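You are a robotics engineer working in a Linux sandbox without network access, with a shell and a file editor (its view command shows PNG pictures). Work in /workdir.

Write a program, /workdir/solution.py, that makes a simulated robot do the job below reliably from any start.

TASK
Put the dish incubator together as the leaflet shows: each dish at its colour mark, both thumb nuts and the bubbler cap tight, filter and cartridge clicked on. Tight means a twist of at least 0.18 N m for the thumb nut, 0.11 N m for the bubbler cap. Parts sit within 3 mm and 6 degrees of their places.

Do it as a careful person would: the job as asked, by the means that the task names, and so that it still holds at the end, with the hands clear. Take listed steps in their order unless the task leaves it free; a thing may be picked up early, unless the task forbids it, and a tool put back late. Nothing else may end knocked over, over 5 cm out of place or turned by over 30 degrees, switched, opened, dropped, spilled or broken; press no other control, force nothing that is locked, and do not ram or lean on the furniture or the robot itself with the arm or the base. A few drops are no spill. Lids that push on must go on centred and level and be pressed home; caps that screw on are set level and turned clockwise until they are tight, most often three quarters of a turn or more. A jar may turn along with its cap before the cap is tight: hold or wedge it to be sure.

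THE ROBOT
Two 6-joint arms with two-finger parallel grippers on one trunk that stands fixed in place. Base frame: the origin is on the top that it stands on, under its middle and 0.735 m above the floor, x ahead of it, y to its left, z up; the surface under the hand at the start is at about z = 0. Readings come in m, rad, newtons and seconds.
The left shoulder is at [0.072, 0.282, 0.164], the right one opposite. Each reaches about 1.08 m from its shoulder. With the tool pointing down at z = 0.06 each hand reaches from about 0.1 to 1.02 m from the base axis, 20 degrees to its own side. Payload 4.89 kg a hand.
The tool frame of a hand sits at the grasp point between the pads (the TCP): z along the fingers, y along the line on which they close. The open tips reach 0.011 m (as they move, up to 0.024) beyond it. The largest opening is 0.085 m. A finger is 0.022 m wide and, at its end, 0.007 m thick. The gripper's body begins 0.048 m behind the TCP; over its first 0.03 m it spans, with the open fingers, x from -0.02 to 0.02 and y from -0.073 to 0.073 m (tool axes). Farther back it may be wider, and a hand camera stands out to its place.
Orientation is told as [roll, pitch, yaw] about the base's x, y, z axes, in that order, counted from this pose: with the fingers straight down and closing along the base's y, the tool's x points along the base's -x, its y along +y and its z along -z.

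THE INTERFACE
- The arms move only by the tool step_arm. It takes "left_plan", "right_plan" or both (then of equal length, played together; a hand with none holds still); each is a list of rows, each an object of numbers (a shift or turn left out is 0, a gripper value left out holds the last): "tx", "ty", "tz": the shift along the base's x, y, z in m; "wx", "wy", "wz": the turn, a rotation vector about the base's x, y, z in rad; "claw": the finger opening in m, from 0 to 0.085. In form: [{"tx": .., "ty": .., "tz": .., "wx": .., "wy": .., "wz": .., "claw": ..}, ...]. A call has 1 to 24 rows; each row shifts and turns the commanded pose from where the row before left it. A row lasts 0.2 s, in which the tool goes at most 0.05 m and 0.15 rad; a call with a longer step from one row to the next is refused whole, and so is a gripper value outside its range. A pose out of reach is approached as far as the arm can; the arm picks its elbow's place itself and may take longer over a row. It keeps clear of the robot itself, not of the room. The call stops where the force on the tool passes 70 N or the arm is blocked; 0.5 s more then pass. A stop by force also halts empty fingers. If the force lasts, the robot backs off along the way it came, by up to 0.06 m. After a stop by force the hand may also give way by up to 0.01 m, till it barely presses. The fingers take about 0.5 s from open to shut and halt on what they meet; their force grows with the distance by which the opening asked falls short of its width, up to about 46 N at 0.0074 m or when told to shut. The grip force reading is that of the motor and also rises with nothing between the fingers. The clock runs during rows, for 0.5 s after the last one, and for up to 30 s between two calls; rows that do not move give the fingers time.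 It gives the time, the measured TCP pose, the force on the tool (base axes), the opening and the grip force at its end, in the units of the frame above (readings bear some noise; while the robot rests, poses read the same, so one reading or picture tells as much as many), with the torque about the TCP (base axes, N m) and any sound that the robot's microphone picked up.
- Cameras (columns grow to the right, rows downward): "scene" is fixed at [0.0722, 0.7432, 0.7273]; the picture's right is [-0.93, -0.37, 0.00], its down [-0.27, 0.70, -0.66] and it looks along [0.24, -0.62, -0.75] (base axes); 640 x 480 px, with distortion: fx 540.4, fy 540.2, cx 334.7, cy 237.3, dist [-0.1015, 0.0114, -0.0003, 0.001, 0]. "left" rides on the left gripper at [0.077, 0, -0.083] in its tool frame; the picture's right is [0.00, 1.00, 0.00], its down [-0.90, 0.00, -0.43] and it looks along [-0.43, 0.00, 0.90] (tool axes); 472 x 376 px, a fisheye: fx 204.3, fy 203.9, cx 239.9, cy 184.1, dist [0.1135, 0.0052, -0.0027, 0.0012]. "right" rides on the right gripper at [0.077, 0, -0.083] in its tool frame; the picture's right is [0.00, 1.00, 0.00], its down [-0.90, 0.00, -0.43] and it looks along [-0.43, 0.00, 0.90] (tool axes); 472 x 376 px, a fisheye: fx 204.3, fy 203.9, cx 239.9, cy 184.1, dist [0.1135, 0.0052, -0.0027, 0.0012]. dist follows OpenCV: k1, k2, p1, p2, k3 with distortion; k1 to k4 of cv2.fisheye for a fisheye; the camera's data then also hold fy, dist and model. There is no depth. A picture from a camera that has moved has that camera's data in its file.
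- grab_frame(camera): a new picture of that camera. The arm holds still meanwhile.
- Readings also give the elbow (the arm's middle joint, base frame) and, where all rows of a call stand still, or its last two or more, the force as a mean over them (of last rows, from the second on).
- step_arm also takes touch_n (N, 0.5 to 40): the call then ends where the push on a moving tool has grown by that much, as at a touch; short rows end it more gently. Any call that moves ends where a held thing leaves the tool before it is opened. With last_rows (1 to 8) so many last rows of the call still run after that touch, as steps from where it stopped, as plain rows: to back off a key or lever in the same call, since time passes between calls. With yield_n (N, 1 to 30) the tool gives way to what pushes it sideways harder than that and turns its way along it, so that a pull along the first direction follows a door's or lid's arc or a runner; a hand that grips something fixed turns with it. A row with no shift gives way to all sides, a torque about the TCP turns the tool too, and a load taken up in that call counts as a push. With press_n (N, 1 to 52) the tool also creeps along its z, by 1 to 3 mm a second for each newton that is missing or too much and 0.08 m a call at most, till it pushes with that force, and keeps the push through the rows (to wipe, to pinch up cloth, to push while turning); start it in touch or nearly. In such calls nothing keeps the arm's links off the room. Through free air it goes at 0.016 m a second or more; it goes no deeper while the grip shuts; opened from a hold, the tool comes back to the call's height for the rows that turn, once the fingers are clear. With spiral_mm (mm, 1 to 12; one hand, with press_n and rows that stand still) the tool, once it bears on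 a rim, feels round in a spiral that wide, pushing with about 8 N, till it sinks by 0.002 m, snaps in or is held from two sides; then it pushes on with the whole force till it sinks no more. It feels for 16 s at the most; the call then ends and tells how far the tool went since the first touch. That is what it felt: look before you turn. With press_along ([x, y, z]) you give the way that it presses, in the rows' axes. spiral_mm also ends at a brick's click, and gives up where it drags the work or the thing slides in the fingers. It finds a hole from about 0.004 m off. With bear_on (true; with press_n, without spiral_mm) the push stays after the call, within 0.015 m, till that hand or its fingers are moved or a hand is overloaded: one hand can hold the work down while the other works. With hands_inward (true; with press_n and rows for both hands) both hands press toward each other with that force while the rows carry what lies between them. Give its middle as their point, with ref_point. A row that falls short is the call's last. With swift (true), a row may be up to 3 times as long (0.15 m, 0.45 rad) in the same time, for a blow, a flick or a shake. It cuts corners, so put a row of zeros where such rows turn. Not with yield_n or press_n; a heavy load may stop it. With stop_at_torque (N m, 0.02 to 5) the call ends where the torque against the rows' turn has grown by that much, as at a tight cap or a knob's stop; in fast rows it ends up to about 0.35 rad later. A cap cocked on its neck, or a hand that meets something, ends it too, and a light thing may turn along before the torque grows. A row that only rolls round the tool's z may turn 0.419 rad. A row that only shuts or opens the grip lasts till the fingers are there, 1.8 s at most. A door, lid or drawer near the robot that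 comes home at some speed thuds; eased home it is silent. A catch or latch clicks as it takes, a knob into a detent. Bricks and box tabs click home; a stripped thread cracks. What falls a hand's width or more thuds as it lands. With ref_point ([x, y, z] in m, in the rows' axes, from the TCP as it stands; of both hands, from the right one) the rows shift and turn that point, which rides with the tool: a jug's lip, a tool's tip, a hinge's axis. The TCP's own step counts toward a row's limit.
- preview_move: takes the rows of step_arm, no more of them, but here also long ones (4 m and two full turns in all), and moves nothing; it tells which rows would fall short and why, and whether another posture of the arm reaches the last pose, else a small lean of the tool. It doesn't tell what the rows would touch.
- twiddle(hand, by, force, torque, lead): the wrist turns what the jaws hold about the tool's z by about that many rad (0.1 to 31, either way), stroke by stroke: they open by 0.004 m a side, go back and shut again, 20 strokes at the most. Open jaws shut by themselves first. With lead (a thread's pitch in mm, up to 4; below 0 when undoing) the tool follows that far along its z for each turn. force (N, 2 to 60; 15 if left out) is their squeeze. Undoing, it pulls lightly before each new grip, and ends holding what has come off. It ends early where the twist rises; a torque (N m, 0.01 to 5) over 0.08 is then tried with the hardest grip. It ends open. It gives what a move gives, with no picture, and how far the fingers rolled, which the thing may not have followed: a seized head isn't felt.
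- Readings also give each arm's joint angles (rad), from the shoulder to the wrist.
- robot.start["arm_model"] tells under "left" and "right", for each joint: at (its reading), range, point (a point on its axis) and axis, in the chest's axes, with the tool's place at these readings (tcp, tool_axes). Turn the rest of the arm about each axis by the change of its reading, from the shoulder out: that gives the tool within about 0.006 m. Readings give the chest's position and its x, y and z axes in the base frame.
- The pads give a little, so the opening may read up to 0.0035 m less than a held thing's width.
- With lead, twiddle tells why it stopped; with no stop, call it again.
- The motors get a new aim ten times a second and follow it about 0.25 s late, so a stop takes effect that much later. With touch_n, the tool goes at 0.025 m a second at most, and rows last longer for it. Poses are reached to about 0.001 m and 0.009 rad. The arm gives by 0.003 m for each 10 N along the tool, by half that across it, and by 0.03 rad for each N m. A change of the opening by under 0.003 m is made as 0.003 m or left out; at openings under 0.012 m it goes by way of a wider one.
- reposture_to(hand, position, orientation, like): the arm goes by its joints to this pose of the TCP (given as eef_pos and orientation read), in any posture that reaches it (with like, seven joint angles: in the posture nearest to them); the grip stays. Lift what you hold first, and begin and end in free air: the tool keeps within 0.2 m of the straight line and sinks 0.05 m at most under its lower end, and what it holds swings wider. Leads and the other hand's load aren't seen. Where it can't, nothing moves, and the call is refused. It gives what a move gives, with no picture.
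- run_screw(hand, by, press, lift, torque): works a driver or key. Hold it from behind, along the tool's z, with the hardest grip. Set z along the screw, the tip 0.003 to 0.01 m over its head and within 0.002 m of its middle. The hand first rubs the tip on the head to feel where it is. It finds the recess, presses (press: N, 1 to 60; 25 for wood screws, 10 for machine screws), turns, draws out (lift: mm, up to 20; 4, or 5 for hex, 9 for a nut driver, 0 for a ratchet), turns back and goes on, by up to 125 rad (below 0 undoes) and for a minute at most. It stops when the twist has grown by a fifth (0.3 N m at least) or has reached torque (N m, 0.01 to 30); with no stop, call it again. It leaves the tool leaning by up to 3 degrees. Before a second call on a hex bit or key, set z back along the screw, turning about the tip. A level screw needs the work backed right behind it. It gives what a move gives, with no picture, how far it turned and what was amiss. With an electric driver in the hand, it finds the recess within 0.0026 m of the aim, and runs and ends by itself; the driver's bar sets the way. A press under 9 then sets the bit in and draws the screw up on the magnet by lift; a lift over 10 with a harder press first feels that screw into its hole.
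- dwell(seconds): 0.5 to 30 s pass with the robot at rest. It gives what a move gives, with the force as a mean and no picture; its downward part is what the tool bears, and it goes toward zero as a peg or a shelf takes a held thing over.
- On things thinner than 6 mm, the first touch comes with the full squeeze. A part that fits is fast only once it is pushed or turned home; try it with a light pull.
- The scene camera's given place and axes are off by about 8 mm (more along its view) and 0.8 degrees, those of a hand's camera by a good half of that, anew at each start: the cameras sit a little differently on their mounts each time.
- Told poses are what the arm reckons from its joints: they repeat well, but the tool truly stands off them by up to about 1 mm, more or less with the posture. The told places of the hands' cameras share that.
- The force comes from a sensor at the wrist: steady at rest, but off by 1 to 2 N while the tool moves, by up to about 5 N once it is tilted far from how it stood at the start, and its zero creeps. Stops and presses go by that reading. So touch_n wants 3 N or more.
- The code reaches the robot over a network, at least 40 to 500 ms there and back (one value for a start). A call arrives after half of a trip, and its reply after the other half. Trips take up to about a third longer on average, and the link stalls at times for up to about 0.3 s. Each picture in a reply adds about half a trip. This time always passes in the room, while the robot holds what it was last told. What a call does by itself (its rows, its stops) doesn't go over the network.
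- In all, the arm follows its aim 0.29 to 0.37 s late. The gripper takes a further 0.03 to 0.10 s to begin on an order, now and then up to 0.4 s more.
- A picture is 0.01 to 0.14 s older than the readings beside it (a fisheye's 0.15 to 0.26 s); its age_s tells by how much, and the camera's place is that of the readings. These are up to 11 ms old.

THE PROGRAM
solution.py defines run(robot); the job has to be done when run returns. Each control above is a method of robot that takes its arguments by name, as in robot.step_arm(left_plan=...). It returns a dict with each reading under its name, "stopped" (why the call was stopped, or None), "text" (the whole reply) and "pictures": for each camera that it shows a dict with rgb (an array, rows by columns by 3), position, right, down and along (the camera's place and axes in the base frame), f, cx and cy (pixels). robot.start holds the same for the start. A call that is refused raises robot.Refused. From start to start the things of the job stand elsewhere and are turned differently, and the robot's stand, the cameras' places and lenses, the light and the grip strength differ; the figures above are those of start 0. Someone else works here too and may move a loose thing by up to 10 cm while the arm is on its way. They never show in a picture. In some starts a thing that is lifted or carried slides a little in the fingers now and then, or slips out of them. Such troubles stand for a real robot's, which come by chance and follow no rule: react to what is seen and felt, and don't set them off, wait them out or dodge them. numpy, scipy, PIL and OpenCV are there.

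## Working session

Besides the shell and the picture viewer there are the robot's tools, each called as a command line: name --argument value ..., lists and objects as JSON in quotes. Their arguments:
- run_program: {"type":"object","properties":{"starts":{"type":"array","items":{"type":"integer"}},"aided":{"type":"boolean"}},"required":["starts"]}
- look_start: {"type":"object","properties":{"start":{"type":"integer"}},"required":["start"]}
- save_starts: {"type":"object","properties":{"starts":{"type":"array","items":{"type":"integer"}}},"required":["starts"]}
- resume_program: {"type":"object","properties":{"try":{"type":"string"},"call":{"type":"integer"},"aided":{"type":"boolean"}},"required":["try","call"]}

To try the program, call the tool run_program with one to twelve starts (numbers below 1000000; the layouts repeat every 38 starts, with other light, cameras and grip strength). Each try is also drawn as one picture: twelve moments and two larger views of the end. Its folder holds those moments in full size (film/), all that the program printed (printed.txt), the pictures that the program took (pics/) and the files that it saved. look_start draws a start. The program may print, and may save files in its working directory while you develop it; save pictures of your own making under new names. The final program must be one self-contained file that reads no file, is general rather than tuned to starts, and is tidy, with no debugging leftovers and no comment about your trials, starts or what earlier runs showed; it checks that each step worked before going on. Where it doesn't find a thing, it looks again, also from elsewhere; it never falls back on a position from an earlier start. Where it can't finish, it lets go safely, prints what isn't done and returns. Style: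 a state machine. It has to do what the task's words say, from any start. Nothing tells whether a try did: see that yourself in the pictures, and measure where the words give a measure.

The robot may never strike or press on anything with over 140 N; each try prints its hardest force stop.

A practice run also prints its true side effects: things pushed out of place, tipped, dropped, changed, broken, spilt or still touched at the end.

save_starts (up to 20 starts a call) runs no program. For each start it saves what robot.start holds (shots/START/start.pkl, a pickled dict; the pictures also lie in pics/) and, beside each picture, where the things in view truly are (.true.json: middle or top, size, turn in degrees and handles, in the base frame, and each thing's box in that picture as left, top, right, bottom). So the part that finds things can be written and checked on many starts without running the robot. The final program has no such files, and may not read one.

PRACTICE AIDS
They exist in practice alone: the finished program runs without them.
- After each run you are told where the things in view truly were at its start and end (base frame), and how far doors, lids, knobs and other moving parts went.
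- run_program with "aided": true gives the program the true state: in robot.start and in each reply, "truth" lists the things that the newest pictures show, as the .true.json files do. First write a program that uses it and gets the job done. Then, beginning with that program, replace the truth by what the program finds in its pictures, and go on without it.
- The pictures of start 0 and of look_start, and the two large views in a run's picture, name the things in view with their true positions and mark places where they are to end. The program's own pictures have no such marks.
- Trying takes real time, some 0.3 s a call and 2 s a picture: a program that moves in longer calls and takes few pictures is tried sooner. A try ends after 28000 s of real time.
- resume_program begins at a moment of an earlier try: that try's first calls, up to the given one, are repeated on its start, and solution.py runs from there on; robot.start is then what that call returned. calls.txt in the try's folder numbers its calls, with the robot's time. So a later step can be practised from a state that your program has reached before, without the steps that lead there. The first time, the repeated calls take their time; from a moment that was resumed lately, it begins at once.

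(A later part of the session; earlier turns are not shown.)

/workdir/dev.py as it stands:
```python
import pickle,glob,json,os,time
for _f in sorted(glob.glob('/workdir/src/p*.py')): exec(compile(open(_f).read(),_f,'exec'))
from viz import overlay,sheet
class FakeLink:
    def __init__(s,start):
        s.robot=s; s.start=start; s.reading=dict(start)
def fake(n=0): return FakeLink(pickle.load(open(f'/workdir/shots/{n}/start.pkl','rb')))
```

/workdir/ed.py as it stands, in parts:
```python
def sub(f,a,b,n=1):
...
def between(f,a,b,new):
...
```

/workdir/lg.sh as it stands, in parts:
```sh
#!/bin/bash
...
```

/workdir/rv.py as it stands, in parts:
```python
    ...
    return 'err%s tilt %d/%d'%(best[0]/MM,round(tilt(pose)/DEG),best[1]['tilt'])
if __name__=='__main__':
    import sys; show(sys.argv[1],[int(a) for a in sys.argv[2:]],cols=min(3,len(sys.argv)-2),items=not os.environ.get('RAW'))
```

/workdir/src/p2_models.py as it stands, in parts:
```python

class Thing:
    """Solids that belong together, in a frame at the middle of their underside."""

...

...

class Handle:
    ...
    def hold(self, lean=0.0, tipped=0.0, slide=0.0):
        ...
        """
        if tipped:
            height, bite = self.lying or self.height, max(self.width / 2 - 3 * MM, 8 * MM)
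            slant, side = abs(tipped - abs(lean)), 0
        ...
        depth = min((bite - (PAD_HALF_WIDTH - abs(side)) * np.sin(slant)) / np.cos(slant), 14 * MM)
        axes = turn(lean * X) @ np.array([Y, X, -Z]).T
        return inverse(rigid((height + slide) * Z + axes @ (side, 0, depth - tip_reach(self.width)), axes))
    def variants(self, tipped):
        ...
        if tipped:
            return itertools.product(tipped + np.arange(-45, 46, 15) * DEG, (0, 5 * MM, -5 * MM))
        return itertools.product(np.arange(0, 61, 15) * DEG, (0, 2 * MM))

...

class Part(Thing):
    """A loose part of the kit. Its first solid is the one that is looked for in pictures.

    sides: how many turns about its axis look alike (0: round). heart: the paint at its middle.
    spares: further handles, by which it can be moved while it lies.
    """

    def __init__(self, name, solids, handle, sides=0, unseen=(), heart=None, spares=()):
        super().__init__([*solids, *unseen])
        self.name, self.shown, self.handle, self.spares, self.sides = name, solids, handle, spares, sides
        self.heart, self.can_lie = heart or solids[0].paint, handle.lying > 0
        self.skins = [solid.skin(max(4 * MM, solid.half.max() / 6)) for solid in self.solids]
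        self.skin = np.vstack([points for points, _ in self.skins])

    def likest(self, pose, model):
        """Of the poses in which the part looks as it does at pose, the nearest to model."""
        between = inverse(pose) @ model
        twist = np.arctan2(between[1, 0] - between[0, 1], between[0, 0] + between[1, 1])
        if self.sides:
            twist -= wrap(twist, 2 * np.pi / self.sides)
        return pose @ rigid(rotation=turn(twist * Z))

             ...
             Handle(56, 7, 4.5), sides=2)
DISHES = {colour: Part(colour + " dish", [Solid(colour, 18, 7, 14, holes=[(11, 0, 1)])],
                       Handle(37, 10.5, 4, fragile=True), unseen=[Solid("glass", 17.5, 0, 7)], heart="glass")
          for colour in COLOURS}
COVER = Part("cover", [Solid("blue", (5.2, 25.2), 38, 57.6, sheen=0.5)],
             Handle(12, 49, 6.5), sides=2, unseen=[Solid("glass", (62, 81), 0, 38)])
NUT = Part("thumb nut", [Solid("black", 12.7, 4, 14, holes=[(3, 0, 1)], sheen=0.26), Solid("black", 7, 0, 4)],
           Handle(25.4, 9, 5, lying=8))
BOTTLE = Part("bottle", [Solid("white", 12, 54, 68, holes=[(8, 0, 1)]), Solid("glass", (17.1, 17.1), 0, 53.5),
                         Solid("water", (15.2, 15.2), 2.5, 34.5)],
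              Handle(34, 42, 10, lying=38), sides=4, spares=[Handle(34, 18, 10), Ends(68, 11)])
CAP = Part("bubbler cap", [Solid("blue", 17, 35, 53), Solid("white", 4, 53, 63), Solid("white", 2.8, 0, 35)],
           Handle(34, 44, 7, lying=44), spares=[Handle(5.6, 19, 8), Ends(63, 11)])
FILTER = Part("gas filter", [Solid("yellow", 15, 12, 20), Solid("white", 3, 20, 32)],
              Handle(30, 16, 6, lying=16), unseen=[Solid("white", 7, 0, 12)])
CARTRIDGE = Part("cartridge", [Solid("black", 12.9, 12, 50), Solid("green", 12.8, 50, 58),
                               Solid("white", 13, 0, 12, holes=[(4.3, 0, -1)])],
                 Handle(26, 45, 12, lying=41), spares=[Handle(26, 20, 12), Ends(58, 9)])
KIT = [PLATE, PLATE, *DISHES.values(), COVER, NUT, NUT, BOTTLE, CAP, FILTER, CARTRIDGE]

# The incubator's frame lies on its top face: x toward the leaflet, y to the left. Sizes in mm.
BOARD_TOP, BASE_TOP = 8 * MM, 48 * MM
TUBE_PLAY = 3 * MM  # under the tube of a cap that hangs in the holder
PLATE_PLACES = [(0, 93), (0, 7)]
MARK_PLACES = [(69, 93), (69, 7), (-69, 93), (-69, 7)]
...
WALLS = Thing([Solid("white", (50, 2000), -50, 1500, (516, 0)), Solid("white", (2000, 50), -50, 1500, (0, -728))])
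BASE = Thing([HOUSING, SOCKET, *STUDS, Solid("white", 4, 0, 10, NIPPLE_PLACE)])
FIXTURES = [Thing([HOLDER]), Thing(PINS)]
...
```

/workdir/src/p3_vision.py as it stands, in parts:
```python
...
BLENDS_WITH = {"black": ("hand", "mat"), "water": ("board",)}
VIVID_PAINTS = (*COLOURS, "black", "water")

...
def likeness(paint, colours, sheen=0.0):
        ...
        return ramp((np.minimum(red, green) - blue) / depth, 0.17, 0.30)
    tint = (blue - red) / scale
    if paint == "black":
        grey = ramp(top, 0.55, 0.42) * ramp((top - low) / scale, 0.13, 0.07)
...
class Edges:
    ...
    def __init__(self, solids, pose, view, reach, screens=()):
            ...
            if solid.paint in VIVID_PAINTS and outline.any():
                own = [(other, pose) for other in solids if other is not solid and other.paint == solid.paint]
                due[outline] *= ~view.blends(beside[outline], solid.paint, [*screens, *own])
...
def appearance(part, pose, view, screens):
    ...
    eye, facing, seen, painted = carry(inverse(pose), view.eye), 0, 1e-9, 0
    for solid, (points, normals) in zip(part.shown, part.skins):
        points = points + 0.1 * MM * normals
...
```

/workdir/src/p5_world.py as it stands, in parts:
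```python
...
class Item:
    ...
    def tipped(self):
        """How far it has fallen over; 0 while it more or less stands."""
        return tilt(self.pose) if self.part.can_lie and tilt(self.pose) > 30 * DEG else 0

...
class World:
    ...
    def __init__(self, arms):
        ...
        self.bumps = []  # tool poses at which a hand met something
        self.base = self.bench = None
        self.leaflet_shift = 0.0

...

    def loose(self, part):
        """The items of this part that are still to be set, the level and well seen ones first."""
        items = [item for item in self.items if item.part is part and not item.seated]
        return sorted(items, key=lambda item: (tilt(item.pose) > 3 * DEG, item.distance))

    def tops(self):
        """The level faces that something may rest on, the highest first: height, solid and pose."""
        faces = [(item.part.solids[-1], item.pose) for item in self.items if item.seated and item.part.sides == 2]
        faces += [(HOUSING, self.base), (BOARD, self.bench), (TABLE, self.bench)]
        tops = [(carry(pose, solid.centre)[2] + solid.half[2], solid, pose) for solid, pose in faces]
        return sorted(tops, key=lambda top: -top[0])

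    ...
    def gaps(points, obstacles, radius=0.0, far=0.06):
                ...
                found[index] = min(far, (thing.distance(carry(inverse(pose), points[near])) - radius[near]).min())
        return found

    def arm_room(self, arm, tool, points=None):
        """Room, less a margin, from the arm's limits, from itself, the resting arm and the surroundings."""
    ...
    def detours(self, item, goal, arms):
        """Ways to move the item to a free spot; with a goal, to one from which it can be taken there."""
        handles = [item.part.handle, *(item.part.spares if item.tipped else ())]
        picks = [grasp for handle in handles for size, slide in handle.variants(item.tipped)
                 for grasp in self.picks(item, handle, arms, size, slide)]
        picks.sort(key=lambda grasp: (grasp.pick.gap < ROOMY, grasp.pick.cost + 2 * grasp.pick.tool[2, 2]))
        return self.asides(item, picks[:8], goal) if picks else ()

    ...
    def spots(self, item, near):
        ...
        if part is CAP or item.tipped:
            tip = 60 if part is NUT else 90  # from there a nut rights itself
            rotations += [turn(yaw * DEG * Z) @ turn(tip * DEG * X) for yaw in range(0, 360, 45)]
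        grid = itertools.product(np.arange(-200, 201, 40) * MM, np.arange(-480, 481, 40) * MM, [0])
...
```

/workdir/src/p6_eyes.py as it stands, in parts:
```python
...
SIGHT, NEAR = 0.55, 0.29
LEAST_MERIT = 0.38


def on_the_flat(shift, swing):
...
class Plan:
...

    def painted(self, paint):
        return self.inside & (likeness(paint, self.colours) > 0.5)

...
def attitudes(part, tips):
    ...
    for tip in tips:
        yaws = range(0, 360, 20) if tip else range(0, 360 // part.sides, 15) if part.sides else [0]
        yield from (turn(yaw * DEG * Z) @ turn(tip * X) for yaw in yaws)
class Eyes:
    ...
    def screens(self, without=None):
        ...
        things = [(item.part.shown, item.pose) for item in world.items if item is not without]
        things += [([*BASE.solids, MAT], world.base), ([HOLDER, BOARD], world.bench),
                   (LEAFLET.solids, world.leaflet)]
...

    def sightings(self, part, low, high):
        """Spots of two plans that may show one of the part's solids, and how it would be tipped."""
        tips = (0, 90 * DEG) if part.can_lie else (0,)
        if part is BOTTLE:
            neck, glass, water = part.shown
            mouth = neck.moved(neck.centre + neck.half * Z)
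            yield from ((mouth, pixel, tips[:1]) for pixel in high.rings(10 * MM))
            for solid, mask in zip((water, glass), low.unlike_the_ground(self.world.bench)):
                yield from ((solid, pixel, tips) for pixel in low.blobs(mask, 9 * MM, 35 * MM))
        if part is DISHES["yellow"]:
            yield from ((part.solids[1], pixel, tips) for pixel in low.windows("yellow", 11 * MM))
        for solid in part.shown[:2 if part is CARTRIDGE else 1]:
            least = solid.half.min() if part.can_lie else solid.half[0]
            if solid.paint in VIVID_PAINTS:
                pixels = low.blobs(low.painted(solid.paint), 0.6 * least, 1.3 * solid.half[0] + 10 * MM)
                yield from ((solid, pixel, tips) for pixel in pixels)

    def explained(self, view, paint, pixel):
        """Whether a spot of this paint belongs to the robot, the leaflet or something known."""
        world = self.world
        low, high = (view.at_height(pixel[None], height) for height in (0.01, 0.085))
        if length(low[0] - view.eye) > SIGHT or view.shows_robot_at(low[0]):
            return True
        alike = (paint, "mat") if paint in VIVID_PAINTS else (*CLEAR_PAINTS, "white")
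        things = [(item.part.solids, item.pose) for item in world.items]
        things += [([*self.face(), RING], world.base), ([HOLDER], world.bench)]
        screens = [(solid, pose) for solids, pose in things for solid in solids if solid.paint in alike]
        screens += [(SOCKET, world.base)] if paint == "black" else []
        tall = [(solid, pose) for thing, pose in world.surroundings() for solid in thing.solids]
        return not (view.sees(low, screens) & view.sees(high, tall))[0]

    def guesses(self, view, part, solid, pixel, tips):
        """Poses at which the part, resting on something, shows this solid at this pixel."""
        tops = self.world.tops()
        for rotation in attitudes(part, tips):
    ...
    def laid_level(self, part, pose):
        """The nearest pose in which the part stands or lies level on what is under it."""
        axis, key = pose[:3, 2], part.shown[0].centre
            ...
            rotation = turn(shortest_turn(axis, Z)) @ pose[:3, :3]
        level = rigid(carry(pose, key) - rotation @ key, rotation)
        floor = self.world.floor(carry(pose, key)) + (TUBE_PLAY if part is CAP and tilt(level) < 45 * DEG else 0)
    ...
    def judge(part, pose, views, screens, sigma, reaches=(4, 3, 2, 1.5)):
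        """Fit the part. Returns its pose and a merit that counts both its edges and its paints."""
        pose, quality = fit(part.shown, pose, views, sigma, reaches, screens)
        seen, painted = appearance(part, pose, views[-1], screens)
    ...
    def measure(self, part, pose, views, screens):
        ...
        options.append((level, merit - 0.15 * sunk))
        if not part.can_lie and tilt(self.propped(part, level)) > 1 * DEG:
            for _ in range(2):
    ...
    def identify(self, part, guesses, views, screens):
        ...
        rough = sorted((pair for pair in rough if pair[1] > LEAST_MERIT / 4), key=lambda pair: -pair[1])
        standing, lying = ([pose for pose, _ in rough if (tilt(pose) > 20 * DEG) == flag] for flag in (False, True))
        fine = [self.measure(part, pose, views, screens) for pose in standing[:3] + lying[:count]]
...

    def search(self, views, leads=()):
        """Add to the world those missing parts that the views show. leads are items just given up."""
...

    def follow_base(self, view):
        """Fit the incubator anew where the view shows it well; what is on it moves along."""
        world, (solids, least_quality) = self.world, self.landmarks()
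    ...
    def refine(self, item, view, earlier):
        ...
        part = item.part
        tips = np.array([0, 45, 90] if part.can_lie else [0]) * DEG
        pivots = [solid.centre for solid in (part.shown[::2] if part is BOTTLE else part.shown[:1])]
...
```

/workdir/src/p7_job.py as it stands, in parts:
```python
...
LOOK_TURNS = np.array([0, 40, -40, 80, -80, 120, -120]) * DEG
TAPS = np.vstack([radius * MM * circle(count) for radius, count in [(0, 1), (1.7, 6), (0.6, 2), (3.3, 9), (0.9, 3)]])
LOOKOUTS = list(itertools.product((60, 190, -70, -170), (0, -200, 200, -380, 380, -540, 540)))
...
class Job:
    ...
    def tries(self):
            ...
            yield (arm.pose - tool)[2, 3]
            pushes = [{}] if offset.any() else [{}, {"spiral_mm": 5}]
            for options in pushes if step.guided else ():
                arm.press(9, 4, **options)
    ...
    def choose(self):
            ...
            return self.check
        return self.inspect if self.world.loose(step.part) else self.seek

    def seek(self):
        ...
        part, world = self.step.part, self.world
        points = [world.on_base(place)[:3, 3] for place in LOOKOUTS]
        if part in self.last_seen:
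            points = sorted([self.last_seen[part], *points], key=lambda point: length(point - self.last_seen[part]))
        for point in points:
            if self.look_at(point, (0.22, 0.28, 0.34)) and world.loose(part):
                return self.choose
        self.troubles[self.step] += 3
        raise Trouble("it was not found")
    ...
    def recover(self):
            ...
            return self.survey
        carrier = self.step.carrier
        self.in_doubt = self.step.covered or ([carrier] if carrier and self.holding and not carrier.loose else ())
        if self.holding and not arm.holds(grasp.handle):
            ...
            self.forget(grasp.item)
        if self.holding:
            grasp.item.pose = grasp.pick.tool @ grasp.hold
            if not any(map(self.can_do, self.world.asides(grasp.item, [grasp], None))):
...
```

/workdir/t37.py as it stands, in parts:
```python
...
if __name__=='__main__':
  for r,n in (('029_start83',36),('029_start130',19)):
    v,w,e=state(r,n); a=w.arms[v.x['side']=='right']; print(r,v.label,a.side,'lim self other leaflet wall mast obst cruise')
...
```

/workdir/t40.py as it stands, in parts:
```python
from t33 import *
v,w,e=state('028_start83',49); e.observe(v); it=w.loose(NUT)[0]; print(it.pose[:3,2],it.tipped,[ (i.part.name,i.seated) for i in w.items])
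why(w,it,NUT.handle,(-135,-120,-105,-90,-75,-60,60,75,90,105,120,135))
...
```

View /workdir/view/a.png

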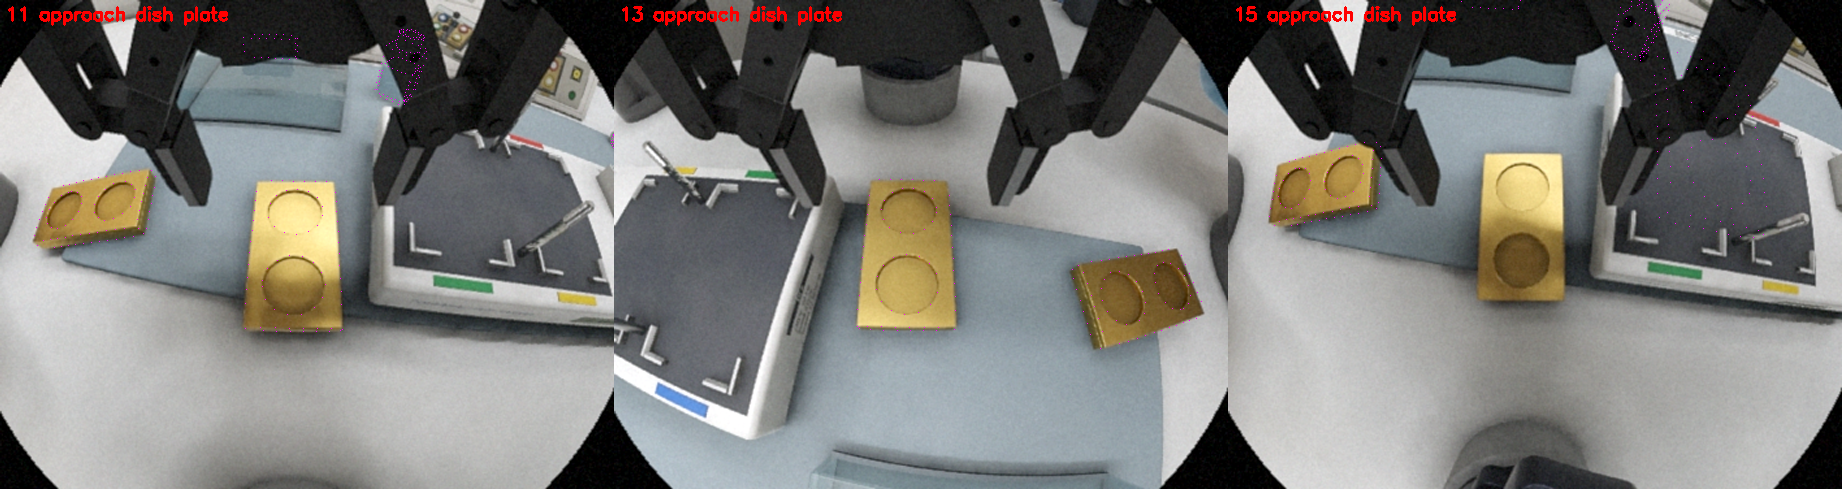

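```bash
cd /workdir; cat > t48.py <<'E'
import glob,re,sys
for d in sorted(glob.glob('runs/%s*'%sys.argv[2])):
    L=open(d+'/log.txt').read().split('\n'); on=False; s=''
    for l in L:
        l=re.sub(' +',' ',l)
        if l.startswith('plan '+sys.argv[1]): lean=(re.findall(r'lean (\S+)',l)+[''])[0]
        if l.startswith('deliver '+sys.argv[1]): on=True; H=[]; err=re.findall(r'hold err(\[.*?\]) tilt (\S+)',l)
        elif on and l.startswith(' feel'):
            z=re.findall(r'\[(.*?)\]',l)[0].split(); H.append(z[2])
        elif on and 'first touch' in l: H.append('s'+str(round(1000*float(re.findall(r', (\S+?)\]',l)[0]),1)))
        elif on and not l.startswith(' '):
            on=False; print(d[6:8]+d[14:].rjust(4),lean,*(err[0] if err else ''),len(H),' '.join(H[:4]+['..']+H[-3:] if len(H)>8 else H))
E
python3 t48.py bubbler '02[789]'
```

```text
27 103 30/60 [ 0.5 -0.6 -1.3] 0/1 3 3.4 s1.6 5.1
27 103 45/45 [0.5 0.3 0.2] 0/0 3 4.4 s0.8 5.3
27 103 45/45 [ 1. -0. 0.3] 0/1 3 3.9 s-3.2 0.7
27 104 45/45 [ 0. -0. -1.3] 0/1 1 -0.9
27 106 45/45 [-0.8 -0.7 0. ] 0/2 2 4.5 s-4.1
27 111 0/0 [-0.2 0.8 -2.1] 0/0 1 -2.8
27  77 45/45 [-1.3 0.1 0.7] 0/1 1 0.3
27  81 45/45 [ 0.2 -0.4 -1. ] 0/1 2 3.4 s-3.4
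27  85 15/75 [-0.6 0.1 0.1] 0/0 1 -0.2
27  87 15/75 [-0.1 -0.2 0.3] 0/0 1 -0.3
27  88 45/45 [0.4 0.2 0.1] 0/1 3 3.9 s-3.7 0.
27  90 45/45 [-0.6 0.1 -0.4] 0/0 1 -0.4
28 103 45/45 [-1.4 -0.1 -0.1] 0/1 1 0.1
28 104 45/45 [ 0.5 0.5 -0.3] 0/0 1 -0.4
28 106 45/45 [-0.9 -1.1 0. ] 0/3 3 4.2 s-3.9 0.3
28 111 0/0 [ 0.3 -0.4 -0.8] 0/1 1 -0.3
28  53 45/45 [-0.7 -0.6 0.4] 0/1 2 5. s-2.4
28  76 30/60 [-0.4 0.5 -0.2] 0/0 4 3.2 s0.8 4.3 -0.5
28  77 45/45 [-0.6 0.4 0.4] 0/1 2 4.8 s-3.3
28  81 45/45 [0.5 0.5 0.1] 0/1 1 0.1
28  87 15/75 [0.6 0.7 0. ] 0/0 1 -0.2
28  90 45/45 [0.2 0.9 0.2] 0/1 2 4.2 s-4.1
29 108 15/75 [-1.4 -1.6 1. ] 0/1 40 4.7 s0.2 4.6 5.4 .. 5.2 4.3 5.3
29 108 45/45 [ 0.2 -0.1 0.9] 0/0 10 4.5 s-0.1 4.4 4.6 .. 4.3 4.2 0.3
29 118 30/60 [-1.5 0.8 -0.8] 0/1 3 3.6 s-3.2 0.3
29 122 45/45 [-0.2 0.4 0.5] 0/1 1 0.6
29 127 15/75 [-1.1 -1. -0.1] 0/0 1 0.5
29 131 30/60 [0.9 0.5 0.1] 0/0 1 -0.3
29 132 15/75 [0.9 0.5 0.7] 0/0 1 0.1
29 133 45/45 [-0.2 0.1 0.2] 0/1 1 -0.2
```

```bash
cd /workdir; cat > t49.py <<'E'
from rv import *
def crop(r,n,name,tl,half=.04):
    v=getview(r,n); t=[t for t in v.truth if name in t['name'] and abs(t['tilt']-tl)<8]
    if not t: return None
    c=np.array(t[0]['centre']); p=v.project(c); h=half*204/length(v.eye-c)
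    M=np.array([[2*h/220,0,p[0]-h],[0,2*h/220,p[1]-h]]); im=cv2.warpAffine(full(v)[::-1,::-1].copy(),M,(220,220),flags=cv2.INTER_CUBIC|cv2.WARP_INVERSE_MAP)[::-1,::-1].copy()
    cv2.putText(im,'%s:%d %d'%(r[9:],n,length(v.eye-c)/MM),(3,14),0,.45,(0,0,255),1); return length(v.eye-c),im,n,t[0]
if __name__=='__main__':
  ims=[]
  for r,name,tl in [('029_start83','red',175),('028_start83','nut',180),('027_start106','filter',55),('029_start124','cap',145),('027_start85','nut',45),('028_start108','yellow',30)]:
    C=sorted(filter(None,(crop(r,n,name,tl) for n in range(len(glob.glob(rd(r)+'/v[0-9]*.pkl'))))),key=lambda c:c[0])[:3]
    print(r,[c[2] for c in C],C[0][3]['centre'],C[0][3]['tilt']); ims+=[c[1] for c in C]+[C[0][1]*0]*(3-len(C))
  cv2.imwrite('view/a.png',np.vstack([np.hstack(ims[i:i+6]) for i in range(0,18,6)]))
E
python3 t49.py
```

```text
029_start83 [26, 25, 27] [0.285, 0.092, 0.066] 174
028_start83 [57, 55, 56] [0.247, 0.131, 0.093] 180
027_start106 [42, 47, 48] [0.351, -0.208, 0.023] 53
029_start124 [61, 64, 57] [0.515, -0.427, 0.027] 145
027_start85 [37, 38, 36] [0.222, -0.339, 0.011] 43
028_start108 [38, 44, 40] [0.231, -0.157, 0.062] 29
```

View /workdir/view/a.png

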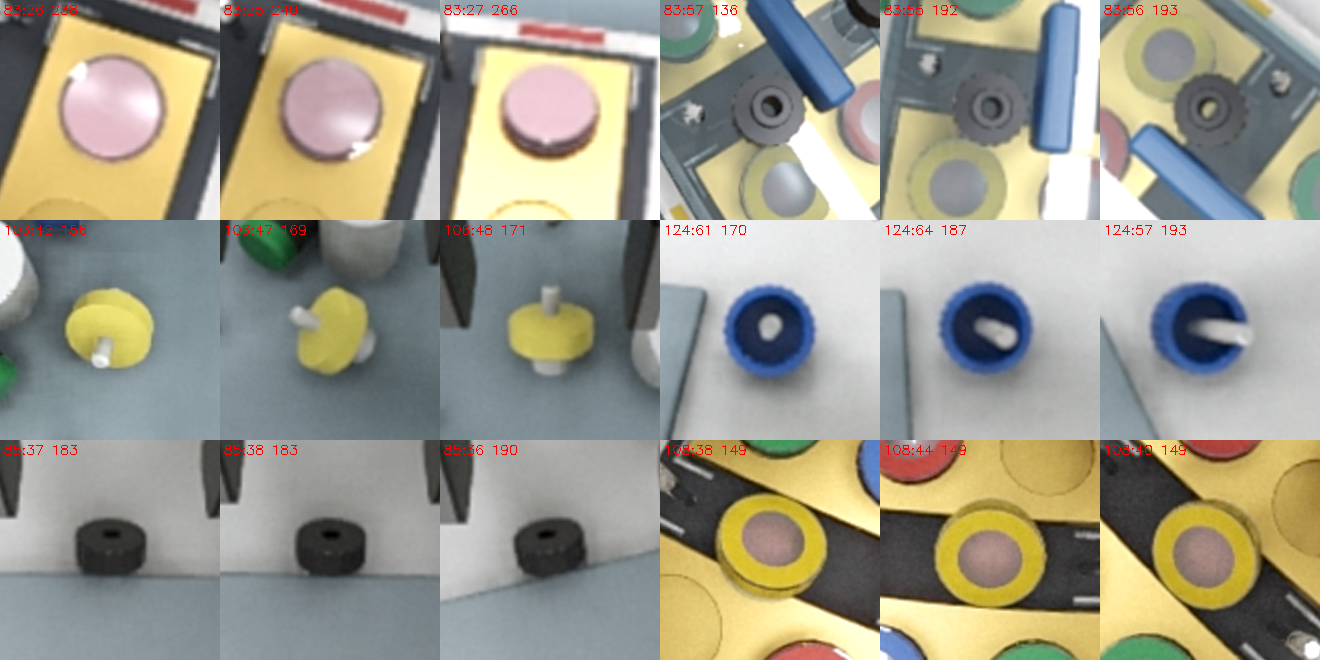

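```bash
cd /workdir; sed -n 110,203p src/p1_shapes.py; grep -n 'can_lie\|\.shown\|skins' src/*.py | cut -c1-60 | wc -l; python3 - <<'E'
from rv import *
np.set_printoptions(precision=2)
for n in (26,25,27):
    v=getview('029_start83',n); c=np.array([.285,.092,.073]); print(*v.colours(v.project(c+.010*circle(4))))
for r,n in (('028_start108',38),('029_start116',27),('029_start127',19),('027_start88',24)):
    v=getview(r,n); t=min((t for t in v.truth if 'culture' in t['name']),key=lambda t:length(v.eye-t['centre'])); print(*v.colours(v.project(np.array(t['centre'])+(0,0,.006)+.005*circle(3))))
E
```

```text
    def __init__(self, paint, size, low, high, at=(0, 0), holes=(), sheen=0.0):
        self.paint, self.sheen = paint, sheen
        self.round = np.isscalar(size)
        self.half = np.array([*np.broadcast_to(size, 2), (high - low) / 2]) * MM
        self.centre = np.array([*at, (low + high) / 2]) * MM
        self.holes = [(radius * MM, y * MM, side) for radius, y, side in holes]
        self.rims = None

    def moved(self, centre):
        twin = copy.copy(self)
        twin.centre = centre
        return twin

    def distance(self, points):
        offset = np.abs(points - self.centre)
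        if self.round:
            gaps = np.stack([length(offset[..., :2]) - self.half[0], offset[..., 2] - self.half[2]], -1)
        else:
            gaps = offset - self.half
        return length(np.maximum(gaps, 0)) + np.minimum(gaps.max(-1), 0)

    def hides(self, points, eye):
        """Which points have this solid between them and the eye."""
        start, ray = eye - self.centre, points - eye + 1e-9
        near, far = (-self.half - start) / ray, (self.half - start) / ray
        enter, leave = np.minimum(near, far).max(1), np.maximum(near, far).min(1)
        if self.round:
            a, b, c = (ray[:, :2] ** 2).sum(1), ray[:, :2] @ start[:2], start[:2] @ start[:2] - self.half[0] ** 2
            root = np.sqrt(np.maximum(b * b - a * c, 0))
            enter, leave = np.maximum(enter, (-b - root) / a), np.minimum(leave, (-b + root) / a)
        return np.maximum(enter, 0) < np.minimum(leave, 1)

    def skin(self, spacing):
        """Points on the surface, and their normals."""
        points, normals = [], []
        for axis, side in itertools.product([2] if self.round else range(3), (-1, 1)):
            ranges = [[side * h] if i == axis else spread(h, spacing) for i, h in enumerate(self.half)]
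            face = np.array(list(itertools.product(*ranges)))
            if self.round:
                face = face[length(face[:, :2]) < self.half[0]]
            for radius, y, hole_side in self.holes:
                if axis == 2 and side == hole_side:
                    face = face[length(face[:, :2] - (0, y)) > radius]
            points.append(face)
            normals.append(np.tile(side * np.eye(3)[axis], (len(face), 1)))
        if self.round:
            radial = circle(max(8, round(2 * np.pi * self.half[0] / spacing)))
            for height in spread(self.half[2], spacing):
                points.append(radial * self.half[0] + height * Z)
                normals.append(radial)
        return np.vstack(points) + self.centre, np.vstack(normals)

    def sharp_edges(self):
        """Rows of (point, normal of one face, normal of the other, is a hole's rim)."""
        rows = []
        spacing = np.clip(self.half.max() / 7, 2 * MM, 4 * MM)

        def ring(radius, y, side, hole):
            for radial in circle(max(8, round(2 * np.pi * radius / spacing))):
                point = radial * radius + (0, y, side * self.half[2])
                rows.append([*point, *side * Z, *(-radial if hole else radial), hole])

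        for radius, y, side in self.holes:
            ring(radius, y, side, True)
        if self.round:
            for side in (-1, 1):
                ring(self.half[0], 0, side, False)
        else:
            for (i, j, k), a, b in itertools.product([(2, 0, 1), (2, 1, 0), (0, 1, 2)], (-1, 1), (-1, 1)):
                first, second = a * np.eye(3)[i], b * np.eye(3)[j]
                for along in spread(self.half[k] * 0.85, spacing):
                    rows.append([*(first + second) * self.half + along * np.eye(3)[k], *first, *second, False])
        return np.array(rows)

    def edges(self, eye):
        """Edge points facing the eye: place, tangent, outward way, is a crease, is a hole's rim."""
        if self.rims is None:
            self.rims = self.sharp_edges()
        points, first, second, hole = self.rims[:, :3], self.rims[:, 3:6], self.rims[:, 6:9], self.rims[:, 9] > 0
        eye = eye - self.centre
        sees_first, sees_second = ((eye - points) * first).sum(1) > 0, ((eye - points) * second).sum(1) > 0
        seen = sees_first | (sees_second & ~hole)
        crease = sees_first & sees_second & ~hole
        outward = np.where((hole | crease)[:, None], second, first + second)
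        rows = np.c_[points, np.cross(first, second), outward, crease, hole][seen]
        if self.round and length(eye[:2]) > 1.5 * self.half[0]:
            for side in (-1, 1):
                radial = turn(side * np.arccos(self.half[0] / length(eye[:2])) * Z) @ unit(eye * (1, 1, 0))
                line = [[*radial * self.half[0] + height * Z, *Z, *radial, False, False]
                        for height in spread(self.half[2], 2 * MM)]
                rows = np.vstack([rows, line])
        rows[:, :3] += self.centre
        return rows
25
[1.18 1.05 1.11] [1.02 0.81 0.87] [1.02 0.82 0.88] [1.07 0.93 0.98]
[0.83 0.67 0.72] [0.84 0.67 0.71] [1.11 1.03 1.07] [0.86 0.69 0.74]
[1.09 0.88 0.94] [1.09 0.89 0.95] [1.1  0.9  0.95] [1.08 0.88 0.94]
[0.69 0.54 0.51] [0.7  0.54 0.53] [0.64 0.5  0.4 ]
[0.63 0.61 0.64] [1.05 1.03 1.04] [0.79 0.75 0.78]
[0.69 0.58 0.56] [1.04 0.98 1.01] [0.75 0.62 0.6 ]
[0.63 0.53 0.53] [0.63 0.54 0.53] [0.63 0.55 0.52]
```

```bash
cd /workdir; cat > /tmp/e.py <<'E'
import sys; sys.path.insert(0,'/workdir')
from ed import *
between('p2','        if tipped:\n            height, bite = self.lying or','        axes = turn(lean * X)','''        if self.lying and 0 < tipped < 160 * DEG:
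            height, bite = self.lying, max(self.width / 2 - 3 * MM, 8 * MM)
            slant, side = abs(tipped - abs(lean)), 0
        else:
            height, bite = self.height, self.bite
            slant, side = abs(wrap(lean, np.pi)), np.clip(14 * np.sin(wrap(lean, np.pi)), -7, 7) * MM
        depth = np.clip((bite - (PAD_HALF_WIDTH - abs(side)) * np.sin(slant)) / np.cos(slant), 0, 14 * MM)
''')
sub('p2','(0, 5 * MM, -5 * MM))\n','np.array([0, 5, -2.5, -5]) * MM)\n')
between('p2','class Part(Thing)','    def likest','''class Part(Thing):
    """A loose part of the kit. Its first solid is the one that is looked for in pictures.

    sides: how many turns about its axis look alike (0: round). heart: the paint at its middle.
    spares: further handles, by which it can be moved while it lies. falls: further tilts, in
    degrees, at which it may come to rest after a fall. underside: what it shows upside down.
    """

    def __init__(self, name, solids, handle, sides=0, unseen=(), heart=None, spares=(), falls=(), underside=()):
        super().__init__([*solids, *unseen])
        self.name, self.shown, self.handle, self.spares, self.sides = name, solids, handle, spares, sides
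        self.heart, self.can_lie = heart or solids[0].paint, handle.lying > 0
        self.falls, self.underside = falls, underside or solids
        self.skins = {solid: solid.skin(max(4 * MM, solid.half.max() / 6)) for solid in [*self.solids, *underside]}
        self.skin = np.vstack([self.skins[solid][0] for solid in self.solids])

    def looks(self, pose):
        """The solids by which the part is known at this pose."""
        return self.underside if tilt(pose) > UPTURNED else self.shown

''')
sub('p2','class Thing:','UPTURNED = 120 * DEG\n\n\nclass Thing:')
between('p2','DISHES = {','KIT = ','''DISHES = {colour: Part(colour + " dish", [Solid(colour, 18, 7, 14, holes=[(11, 0, 1)])],
                       Handle(37, 10.5, 4, fragile=True), unseen=[Solid("glass", 17.5, 0, 7)], heart="glass",
                       falls=(90, 180), underside=[Solid("pink", 17.3, 0, 3, sheen=0.5)])
          for colour in COLOURS}
COVER = Part("cover", [Solid("blue", (5.2, 25.2), 38, 57.6, sheen=0.5)],
             Handle(12, 49, 6.5), sides=2, unseen=[Solid("glass", (62, 81), 0, 38)])
NUT = Part("thumb nut", [Solid("black", 12.7, 4, 14, holes=[(3, 0, 1)], sheen=0.26), Solid("black", 7, 0, 4)],
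           Handle(25.4, 9, 5, lying=8), falls=(180,),
           underside=[Solid("black", 12.7, 4, 14, holes=[(7.5, 0, -1)], sheen=0.26),
                      Solid("black", 7, 0, 4, holes=[(3.5, 0, -1)], sheen=0.26)])
BOTTLE = Part("bottle", [Solid("white", 12, 54, 68, holes=[(8, 0, 1)]), Solid("glass", (17.1, 17.1), 0, 53.5),
                         Solid("water", (15.2, 15.2), 2.5, 34.5)],
              Handle(34, 42, 10, lying=38), sides=4, spares=[Handle(34, 18, 10, lying=18), Ends(68, 11)])
CAP = Part("bubbler cap", [Solid("blue", 17, 35, 53), Solid("white", 4, 53, 63), Solid("white", 2.8, 0, 35)],
           Handle(34, 44, 7, lying=44), spares=[Handle(5.6, 19, 8, lying=19), Ends(63, 11)], falls=(145,),
           underside=[Solid("blue", 17, 35, 53, holes=[(13, 0, -1)]), Solid("white", 2.8, 0, 35)])
FILTER = Part("gas filter", [Solid("yellow", 15, 12, 20), Solid("white", 3, 20, 32)],
              Handle(30, 16, 6, lying=16), unseen=[Solid("white", 7, 0, 12)], falls=(54, 130),
              underside=[Solid("yellow", 15, 12, 20), Solid("white", 6.5, 0, 12)])
CARTRIDGE = Part("cartridge", [Solid("black", 12.9, 12, 50), Solid("green", 12.8, 50, 58),
                               Solid("white", 13, 0, 12, holes=[(4.3, 0, -1)])],
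                 Handle(26, 45, 12, lying=41), spares=[Handle(26, 20, 12, lying=20), Ends(58, 9)])
''')
sub('p2','BASE = Thing([HOUSING, SOCKET, *STUDS, Solid("white", 4, 0, 10, NIPPLE_PLACE)])','''NIPPLE = Solid("white", 4, 0, 10, NIPPLE_PLACE)
BRACKETS = [Solid("white", (7, 7), 0, 6, (x, middle + y)) for _, middle in PLATE_PLACES
            for x, y in itertools.product((-49, 49), (-25, 25))]
BASE = Thing([HOUSING, SOCKET, NIPPLE, *STUDS, *BRACKETS])''')
sub('p6','([*BASE.solids, MAT], world.base)','([HOUSING, SOCKET, NIPPLE, *STUDS, MAT], world.base)')
sub('p3','VIVID_PAINTS = (*COLOURS, "black", "water")','VIVID_PAINTS = (*COLOURS, "pink", "black", "water")')
sub('p3','    tint = (blue - red) / scale\n','''    if paint == "pink":
        return ramp((red - green) / depth, 0.08, 0.16) * ramp(blue - green, -0.02, 0.02) * ramp(low / scale, 0.5, 0.6)
    tint = (blue - red) / scale
''')
between('p3','    for solid, (points, normals) in zip(part.shown','            if other is not solid and','''    for solid in part.looks(pose):
        points, normals = part.skins[solid]
        points = points + 0.1 * MM * normals
        weight = np.maximum((unit(eye - points) * normals).sum(1), 0) ** 2
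        for other in part.looks(pose):
''')
sub('p5','return tilt(self.pose) if self.part.can_lie and tilt(self.pose) > 30 * DEG else 0','return tilt(self.pose) if tilt(self.pose) > (30 if self.part.can_lie else 60) * DEG else 0')
sub('p5','''        self.base = self.bench = None
''','''        self.upset = set()  # parts that may have fallen
        self.base = self.bench = None
''')
between('p5','    def loose','    def tops','''    def loose(self, part):
        """The items of this part to be set next: any on the incubator, else the level and well seen ones first."""
        items = [item for item in self.items if item.part is part and not item.seated]
        items = [item for item in items if self.floor(item.key) > BASE_TOP / 2] or items
        return sorted(items, key=lambda item: (tilt(item.pose) > 3 * DEG, item.distance))

    def tips(self, part):
        """The tilts at which the part may rest on a level face."""
        return np.array([0, *[90] * part.can_lie, *part.falls * (part in self.upset)]) * DEG

''')
sub('p5','''        return self.asides(item, picks[:8], goal) if picks else ()''','''        if item.tipped > UPTURNED:
            picks, goal = [grasp for grasp in picks if grasp.hold[2, 2] < -np.cos(item.tipped - 25 * DEG)], None
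        return self.asides(item, picks[:8], goal) if picks else ()''')
sub('p5','''        """Ways to move the item to a free spot; with a goal, to one from which it can be taken there."""''','''        """Ways to move the item to a free spot; with a goal, to one from which it can be taken there.

        An item that is upside down is first turned onto its side.
        """''')
sub('p5','''            tip = 60 if part is NUT else 90  # from there a nut rights itself
            rotations += [turn(yaw * DEG * Z) @ turn(tip * DEG * X) for yaw in range(0, 360, 45)]''','''            tip = max(item.tipped - 90 * DEG, (60 if part in (NUT, FILTER) else 90) * DEG)
            rotations += [turn(yaw * DEG * Z) @ turn(tip * X) for yaw in range(0, 360, 45)]''')
sub('p6','yaws = range(0, 360, 20) if tip else','yaws = range(0, 360, 20) if 0 < tip < np.pi else')
between('p6','    def sightings','    def guesses','''    def sightings(self, part, low, high):
        """Spots of two plans that may show one of the part's solids, and how it would be tipped."""
        tips = self.world.tips(part)
        if part is BOTTLE:
            neck, glass, water = part.shown
            mouth = neck.moved(neck.centre + neck.half * Z)
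            yield from ((mouth, pixel, tips[:1]) for pixel in high.rings(10 * MM))
            for solid, mask in zip((water, glass), low.unlike_the_ground(self.world.bench)):
                yield from ((solid, pixel, tips) for pixel in low.blobs(mask, 9 * MM, 35 * MM))
        if part is DISHES["yellow"]:
            yield from ((part.solids[1], pixel, tips[:1]) for pixel in low.windows("yellow", 11 * MM))
        if part in DISHES.values() and part in self.world.upset:
            yield from ((part.underside[0], pixel, [np.pi]) for pixel in low.blobs(low.painted("pink"), 12 * MM, 33 * MM))
        for solid in part.shown[:2 if part is CARTRIDGE else 1]:
            least = solid.half.min() if tips.any() else solid.half[0]
            if solid.paint in VIVID_PAINTS:
                pixels = low.blobs(low.painted(solid.paint), 0.6 * least, 1.3 * solid.half[0] + 10 * MM)
                yield from ((solid, pixel, tips) for pixel in pixels)

    def explained(self, view, paint, pixel):
        """Whether a spot of this paint belongs to the robot, the leaflet or something known."""
        world = self.world
        low, high = (view.at_height(pixel[None], height) for height in (0.01, 0.085))
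        if length(low[0] - view.eye) > SIGHT or view.shows_robot_at(low[0]):
            return True
        alike = (paint, *MISTAKEN_FOR.get(paint, ())) if paint in VIVID_PAINTS else (*CLEAR_PAINTS, "white")
        things = [(item.part.solids, item.pose) for item in world.items]
        things += [([*self.face(), RING], world.base), ([HOLDER], world.bench)]
        screens = [(solid, pose) for solids, pose in things for solid in solids if solid.paint in alike]
        screens += [(SOCKET, world.base)] if paint == "black" else []
        tall = [(solid, pose) for thing, pose in world.surroundings() for solid in thing.solids]
        return not (view.sees(low, screens) & view.sees(high, tall))[0]

''')
sub('p6','LEAST_MERIT = 0.38\n','LEAST_MERIT = 0.38\nMISTAKEN_FOR = {"black": ("mat",), "water": ("mat",), "pink": ("glass", "red")}\n')
between('p6','        """The nearest pose in which the part stands or lies level','        level = rigid(carry','''        """The nearest pose in which the part rests on the level face under it."""
        axis, key = pose[:3, 2], part.shown[0].centre
        tip = min(self.world.tips(part), key=lambda tip: abs(tip - tilt(pose)))
        resting = np.sin(tip) * unit(axis * (1, 1, 0)) + np.cos(tip) * Z
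        rotation = level_across(resting) if 0 < tip < np.pi else turn(shortest_turn(axis, resting)) @ pose[:3, :3]
''')
sub('p6','fit(part.shown, pose, views, sigma, reaches, screens)','fit(part.looks(pose), pose, views, sigma, reaches, screens)')
sub('p6','if not part.can_lie and tilt(self.propped(part, level)) > 1 * DEG:','if not part.can_lie and tilt(self.propped(part, level)) > tilt(level) + 1 * DEG:')
between('p6','        standing, lying = ([pose','    def search','''        kinds = [[pose for pose, _ in rough if np.digitize(tilt(pose), (20 * DEG, UPTURNED)) == kind] for kind in range(3)]
        fine = [self.measure(part, pose, views, screens) for pose in kinds[0][:3] + kinds[1][:count] + kinds[2][:3]]
        return max(fine, key=lambda pair: pair[1] - 0.06 * abs(wrap(tilt(pair[0]), np.pi)), default=(guesses[0], 0.0))

''')
sub('p6','        return found\n\n    def follow_base','\n    def follow_base')
sub('p6','tips = np.array([0, 45, 90] if part.can_lie else [0]) * DEG','tips = [*self.world.tips(part), *[45 * DEG] * part.can_lie]')
sub('p7','return self.inspect if self.world.loose(step.part) else self.seek','return self.seek if step.part in self.world.missing() else self.inspect')
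sub('p7','''        points = [world.on_base(place)[:3, 3] for place in LOOKOUTS]
''','''        world.upset.add(part)
        points = [world.on_base(place)[:3, 3] for place in LOOKOUTS]
''')
sub('p7','(0.22, 0.28, 0.34)) and world.loose(part):\n                return self.choose\n','(0.22, 0.28, 0.34)) and part not in world.missing():\n                break\n        if world.loose(part):\n            return self.inspect\n')
sub('p7','''        carrier = self.step.carrier
''','''        self.world.upset.add(self.step.part)
        carrier = self.step.carrier
''')
sub('p7','''        if self.holding:
            grasp.item.pose = grasp.pick.tool''','''        if self.holding and np.allclose(arm.pose, grasp.pick.tool, atol=(0.05, 0.05, 0.05, 3 * MM)):
            grasp.place = grasp.pick
            self.world.bumps.append(grasp.pick.tool)
            self.let_go()
        if self.holding:
            grasp.item.pose = grasp.pick.tool''')
sub('p7','[(0, 1), (1.7, 6), (0.6, 2), (3.3, 9), (0.9, 3)]','[(0, 1), (1.5, 6), (0.6, 2), (3, 7)]')
sub('p7','''            pushes = [{}] if offset.any() else [{}, {"spiral_mm": 5}]
            for options in pushes if step.guided else ():''','''            for options in [{}, {"spiral_mm": 3 if offset.any() else 5}] * step.guided:''')
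E
python3 /tmp/e.py; cat > t50.py <<'E'
from rv import *
import sys
def tryit(r,ns,part):
    for n in ns:
        v,w,e=state(r,n); w.upset.add(part); w.items=[i for i in w.items if i.seated or i.part is not part]; m=w.missing; w.missing=lambda:[p for p in m() if p is part]
        t=time.time(); e.search([v]); s=''
        for it in w.loose(part):
            s+=' '+vs(part,it.pose,v.truth)+' m%.2f'%e.judge(part,it.pose,[v],e.screens(it),on_the_flat(MM,DEG))[1]; e.refine(it,v,None); s+=' -> '+vs(part,it.pose,v.truth)
        print(r,n,part.name,s,'%.1fs'%(time.time()-t))
if __name__=='__main__':
    tryit('029_start83',[25,26,27],DISHES['red']); tryit('028_start83',[55,56,57],NUT); tryit('027_start106',[42,47,48],FILTER); tryit('029_start124',[52,53,57,61,64],CAP); tryit('027_start85',[36,37,38],NUT); tryit('028_start108',[38,40,44],DISHES['yellow'])
E
python3 t50.py; grep -n 'slipped\|left the tool\|leaves' runs/029_start120/log.txt | head -3 | cut -c1-200; ./lg.sh 029_start120 survey 12 120
```

```text
029_start83 25 red dish  0.2s
029_start83 26 red dish  0.2s
029_start83 27 red dish  err[-2.2 -0.8  2. ] tilt 180/174 m0.34 -> err[-2.1 -0.9  2. ] tilt 180/174 0.4s
028_start83 55 thumb nut  0.0s
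028_start83 56 thumb nut  0.0s
028_start83 57 thumb nut  1.1s
027_start106 42 gas filter  err[-0.2 -0.2 -1.2] tilt 54/53 m0.78 -> err[-0.2 -0.1 -1.2] tilt 54/53 1.2s
027_start106 47 gas filter  err[-0.1 -0.6 -1.2] tilt 54/53 m0.77 -> err[-0.1 -0.6 -1.2] tilt 54/53 1.3s
027_start106 48 gas filter  err[ 0.6 -0.  -1.2] tilt 54/53 m0.77 -> err[ 0.6 -0.  -1.2] tilt 54/53 1.2s
029_start124 52 bubbler cap  err[-0.  -0.2 -0.1] tilt 145/145 m0.78 -> err[-0.  -0.2 -0.1] tilt 145/145 1.2s
029_start124 53 bubbler cap  err[-0.1 -0.2 -0.1] tilt 145/145 m0.77 -> err[-0.1 -0.2 -0.1] tilt 145/145 1.1s
029_start124 57 bubbler cap  err[ 0.1 -0.2 -0.1] tilt 145/145 m0.81 -> err[ 0.1 -0.3 -0.1] tilt 145/145 1.2s
029_start124 61 bubbler cap  err[-0.2 -0.1 -0.1] tilt 145/145 m0.86 -> err[-0.2 -0.1 -0.1] tilt 145/145 1.1s
029_start124 64 bubbler cap  err[ 0.2 -0.  -0.1] tilt 145/145 m0.83 -> err[ 0.2 -0.  -0.1] tilt 145/145 1.1s
027_start85 36 thumb nut  err[0.8 3.7 8. ] tilt 97/43 m0.80 -> err[0.2 2.2 4.3] tilt 42/43 1.1s
027_start85 37 thumb nut  err[0.5 4.5 9.5] tilt 90/43 m0.63 -> err[0.  2.2 4.5] tilt 43/43 1.1s
027_start85 38 thumb nut  err[0.  2.3 3.3] tilt 100/43 m0.83 -> err[-0.3  1.   0.9] tilt 41/43 0.8s
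028_start108 38 yellow dish  err[-0.1  0.7 -0.1] tilt 29/29 m0.72 -> err[-0.1  0.2  1.3] tilt 32/29 0.3s
028_start108 40 yellow dish  0.3s
028_start108 44 yellow dish  0.3s
9:     . step_arm ['stopped in row 2 (left hand): the held thing left the tool'] z 91.1
11:dish plate: the left hand did not get where it was sent: stopped in row 2 (left hand): the held thing left the tool; the commanded pose is now the measured one
survey None c29 v0 t53 r121 cpu17.2 missing [] {'blue': (69, 93), 'red': (69, 7), 'green': (-69, 93), 'yellow': (-69, 7)
inspect dish plate c33 v10 t77 r150 
plan dish plate c34 v11 t77 r151 left lean 0/0 gap 8.0/8.1 aside False
approach dish plate c37 v11 t83 r160 err[-0.2 -0.2 -0.5] tilt 0/0 yaw -0
grip dish plate c40 v12 t91 r173 w 56.0
deliver dish plate c42 v12 t94 r186 hold err[0.3 0.3 6.1] tilt 0/0 yaw -0 base[0.3 0.3]
 feel True [ 0.1 -0.2 6.2] F [-0.4 0.4 -1.5]
 feel True [1.6 0.2 9.4] F [-0.5 0.8 -1.5]
 . step_arm ['stopped in row 2 (left hand): the held thing left the tool'] z 91.1
seat dish plate c49 v13 t109 r217 
dish plate: the left hand did not get where it was sent: stopped in row 2 (left hand): the held thing left the tool; the
recover dish plate c51 v13 t113 r223 
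```

```bash
cd /workdir; cat > /tmp/e.py <<'E'
import sys; sys.path.insert(0,'/workdir')
from ed import *
sub('p6','MISTAKEN_FOR = {"black": ("mat",), "water"','MISTAKEN_FOR = {"water"')
sub('p6','''    def painted(self, paint):
        return self.inside & (likeness(paint, self.colours) > 0.5)''','''    def painted(self, paint, sheen=0.0):
        return self.inside & (likeness(paint, self.colours, sheen) > 0.5)''')
sub('p6','''            yield from ((part.underside[0], pixel, [np.pi]) for pixel in low.blobs(low.painted("pink"), 12 * MM, 33 * MM))
''','''            bottom = part.underside[0]
            pixels = low.blobs(low.painted(bottom.paint, bottom.sheen), 12 * MM, 33 * MM)
            yield from ((bottom, pixel, tips[-1:]) for pixel in pixels)
''')
sub('p2','Solid("pink", 17.3, 0, 3, sheen=0.5)','Solid("pink", 17.3, 0, 3, sheen=0.7)')
E
python3 /tmp/e.py; python3 - <<'E'
from t50 import *
tryit('029_start83',[25,26,27],DISHES['red']); tryit('028_start83',[55,56,57],NUT)
for n in (55,56,57):
    v,w,e=state('028_start83',n); w.upset.add(NUT)
    for R in (np.eye(3),turn(np.pi*X)):
        p=rigid(np.array([.247,.131,.093])-R@(0,0,.007),R); q,m=e.judge(NUT,p,[v],[s for s in e.screens()],on_the_flat(3*MM,DEG)); print(n,vs(NUT,q,v.truth),'%.2f'%m,np.round(appearance(NUT,q,v,e.screens()),2))
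    low=Plan(v,.025,1.5*MM,.3); print([p.round() for p in low.blobs(low.painted('black'),3*MM,26*MM)],v.project(p[:3,3]).round(),[(i.part.name,i.seated) for i in w.items if i.part is NUT])
E
python3 t39.py 'nut|cartridge' '02[2789]' 23 false
```

```text
029_start83 25 red dish  err[ 1.2 -1.8  2. ] tilt 180/174 m0.48 -> err[1.5 0.2 2. ] tilt 180/174 0.4s
029_start83 26 red dish  err[0.5 0.3 2. ] tilt 180/174 m0.53 -> err[ 1.8 -2.7  2. ] tilt 180/174 0.4s
029_start83 27 red dish  err[-2.1  1.7  2. ] tilt 180/174 m0.43 -> err[-2.   1.9  2. ] tilt 180/174 0.3s
028_start83 55 thumb nut  0.0s
028_start83 56 thumb nut  0.0s
028_start83 57 thumb nut  1.6s
55 err[-0.1 -1.2 -0. ] tilt 0/180 0.39 [0.9 0.7]
55 err[ 1.1  0.2 -0. ] tilt 180/180 0.29 [0.9 0.7]
[array([391.,  23.]), array([218., 101.]), array([155.,  96.]), array([140., 107.]), array([39., 73.])] [216. 100.] [('thumb nut', True), ('thumb nut', True)]
56 err[-0.2 -0.8  0. ] tilt 0/180 0.54 [0.9 0.7]
56 err[-0.4 -1.3 -0. ] tilt 180/180 0.33 [0.9 0.8]
[array([236., 270.]), array([291., 280.]), array([271., 250.]), array([337., 246.]), array([260., 104.]), array([372., 152.])] [262. 106.] [('thumb nut', True), ('thumb nut', True)]
57 err[ 0.5 -0.3 -0. ] tilt 0/180 0.28 [0.9 0.7]
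57 err[ 1.3 -0.3 -0. ] tilt 180/180 0.21 [0.9 0.6]
[array([207., 129.]), array([62., 34.]), array([70., 47.]), array([141., 187.]), array([238., 325.]), array([  7., 152.]), array([ 18., 166.])] [198. 127.] [('thumb nut', True), ('thumb nut', False)]
[(('cartridge', 'good'), 30), (('cartridge', 'missed'), 4), (('thumb nut', 'false'), 2), (('thumb nut', 'good'), 37), (('thumb nut', 'missed'), 2), (('thumb nut', 'off'), 1)]
thumb nut false 027_start90 15 approach err[-45.2 401.   45.4] tilt 90/0
thumb nut false 028_start106 32 seek err[107.8  73.5   5.5] tilt 90/0
```

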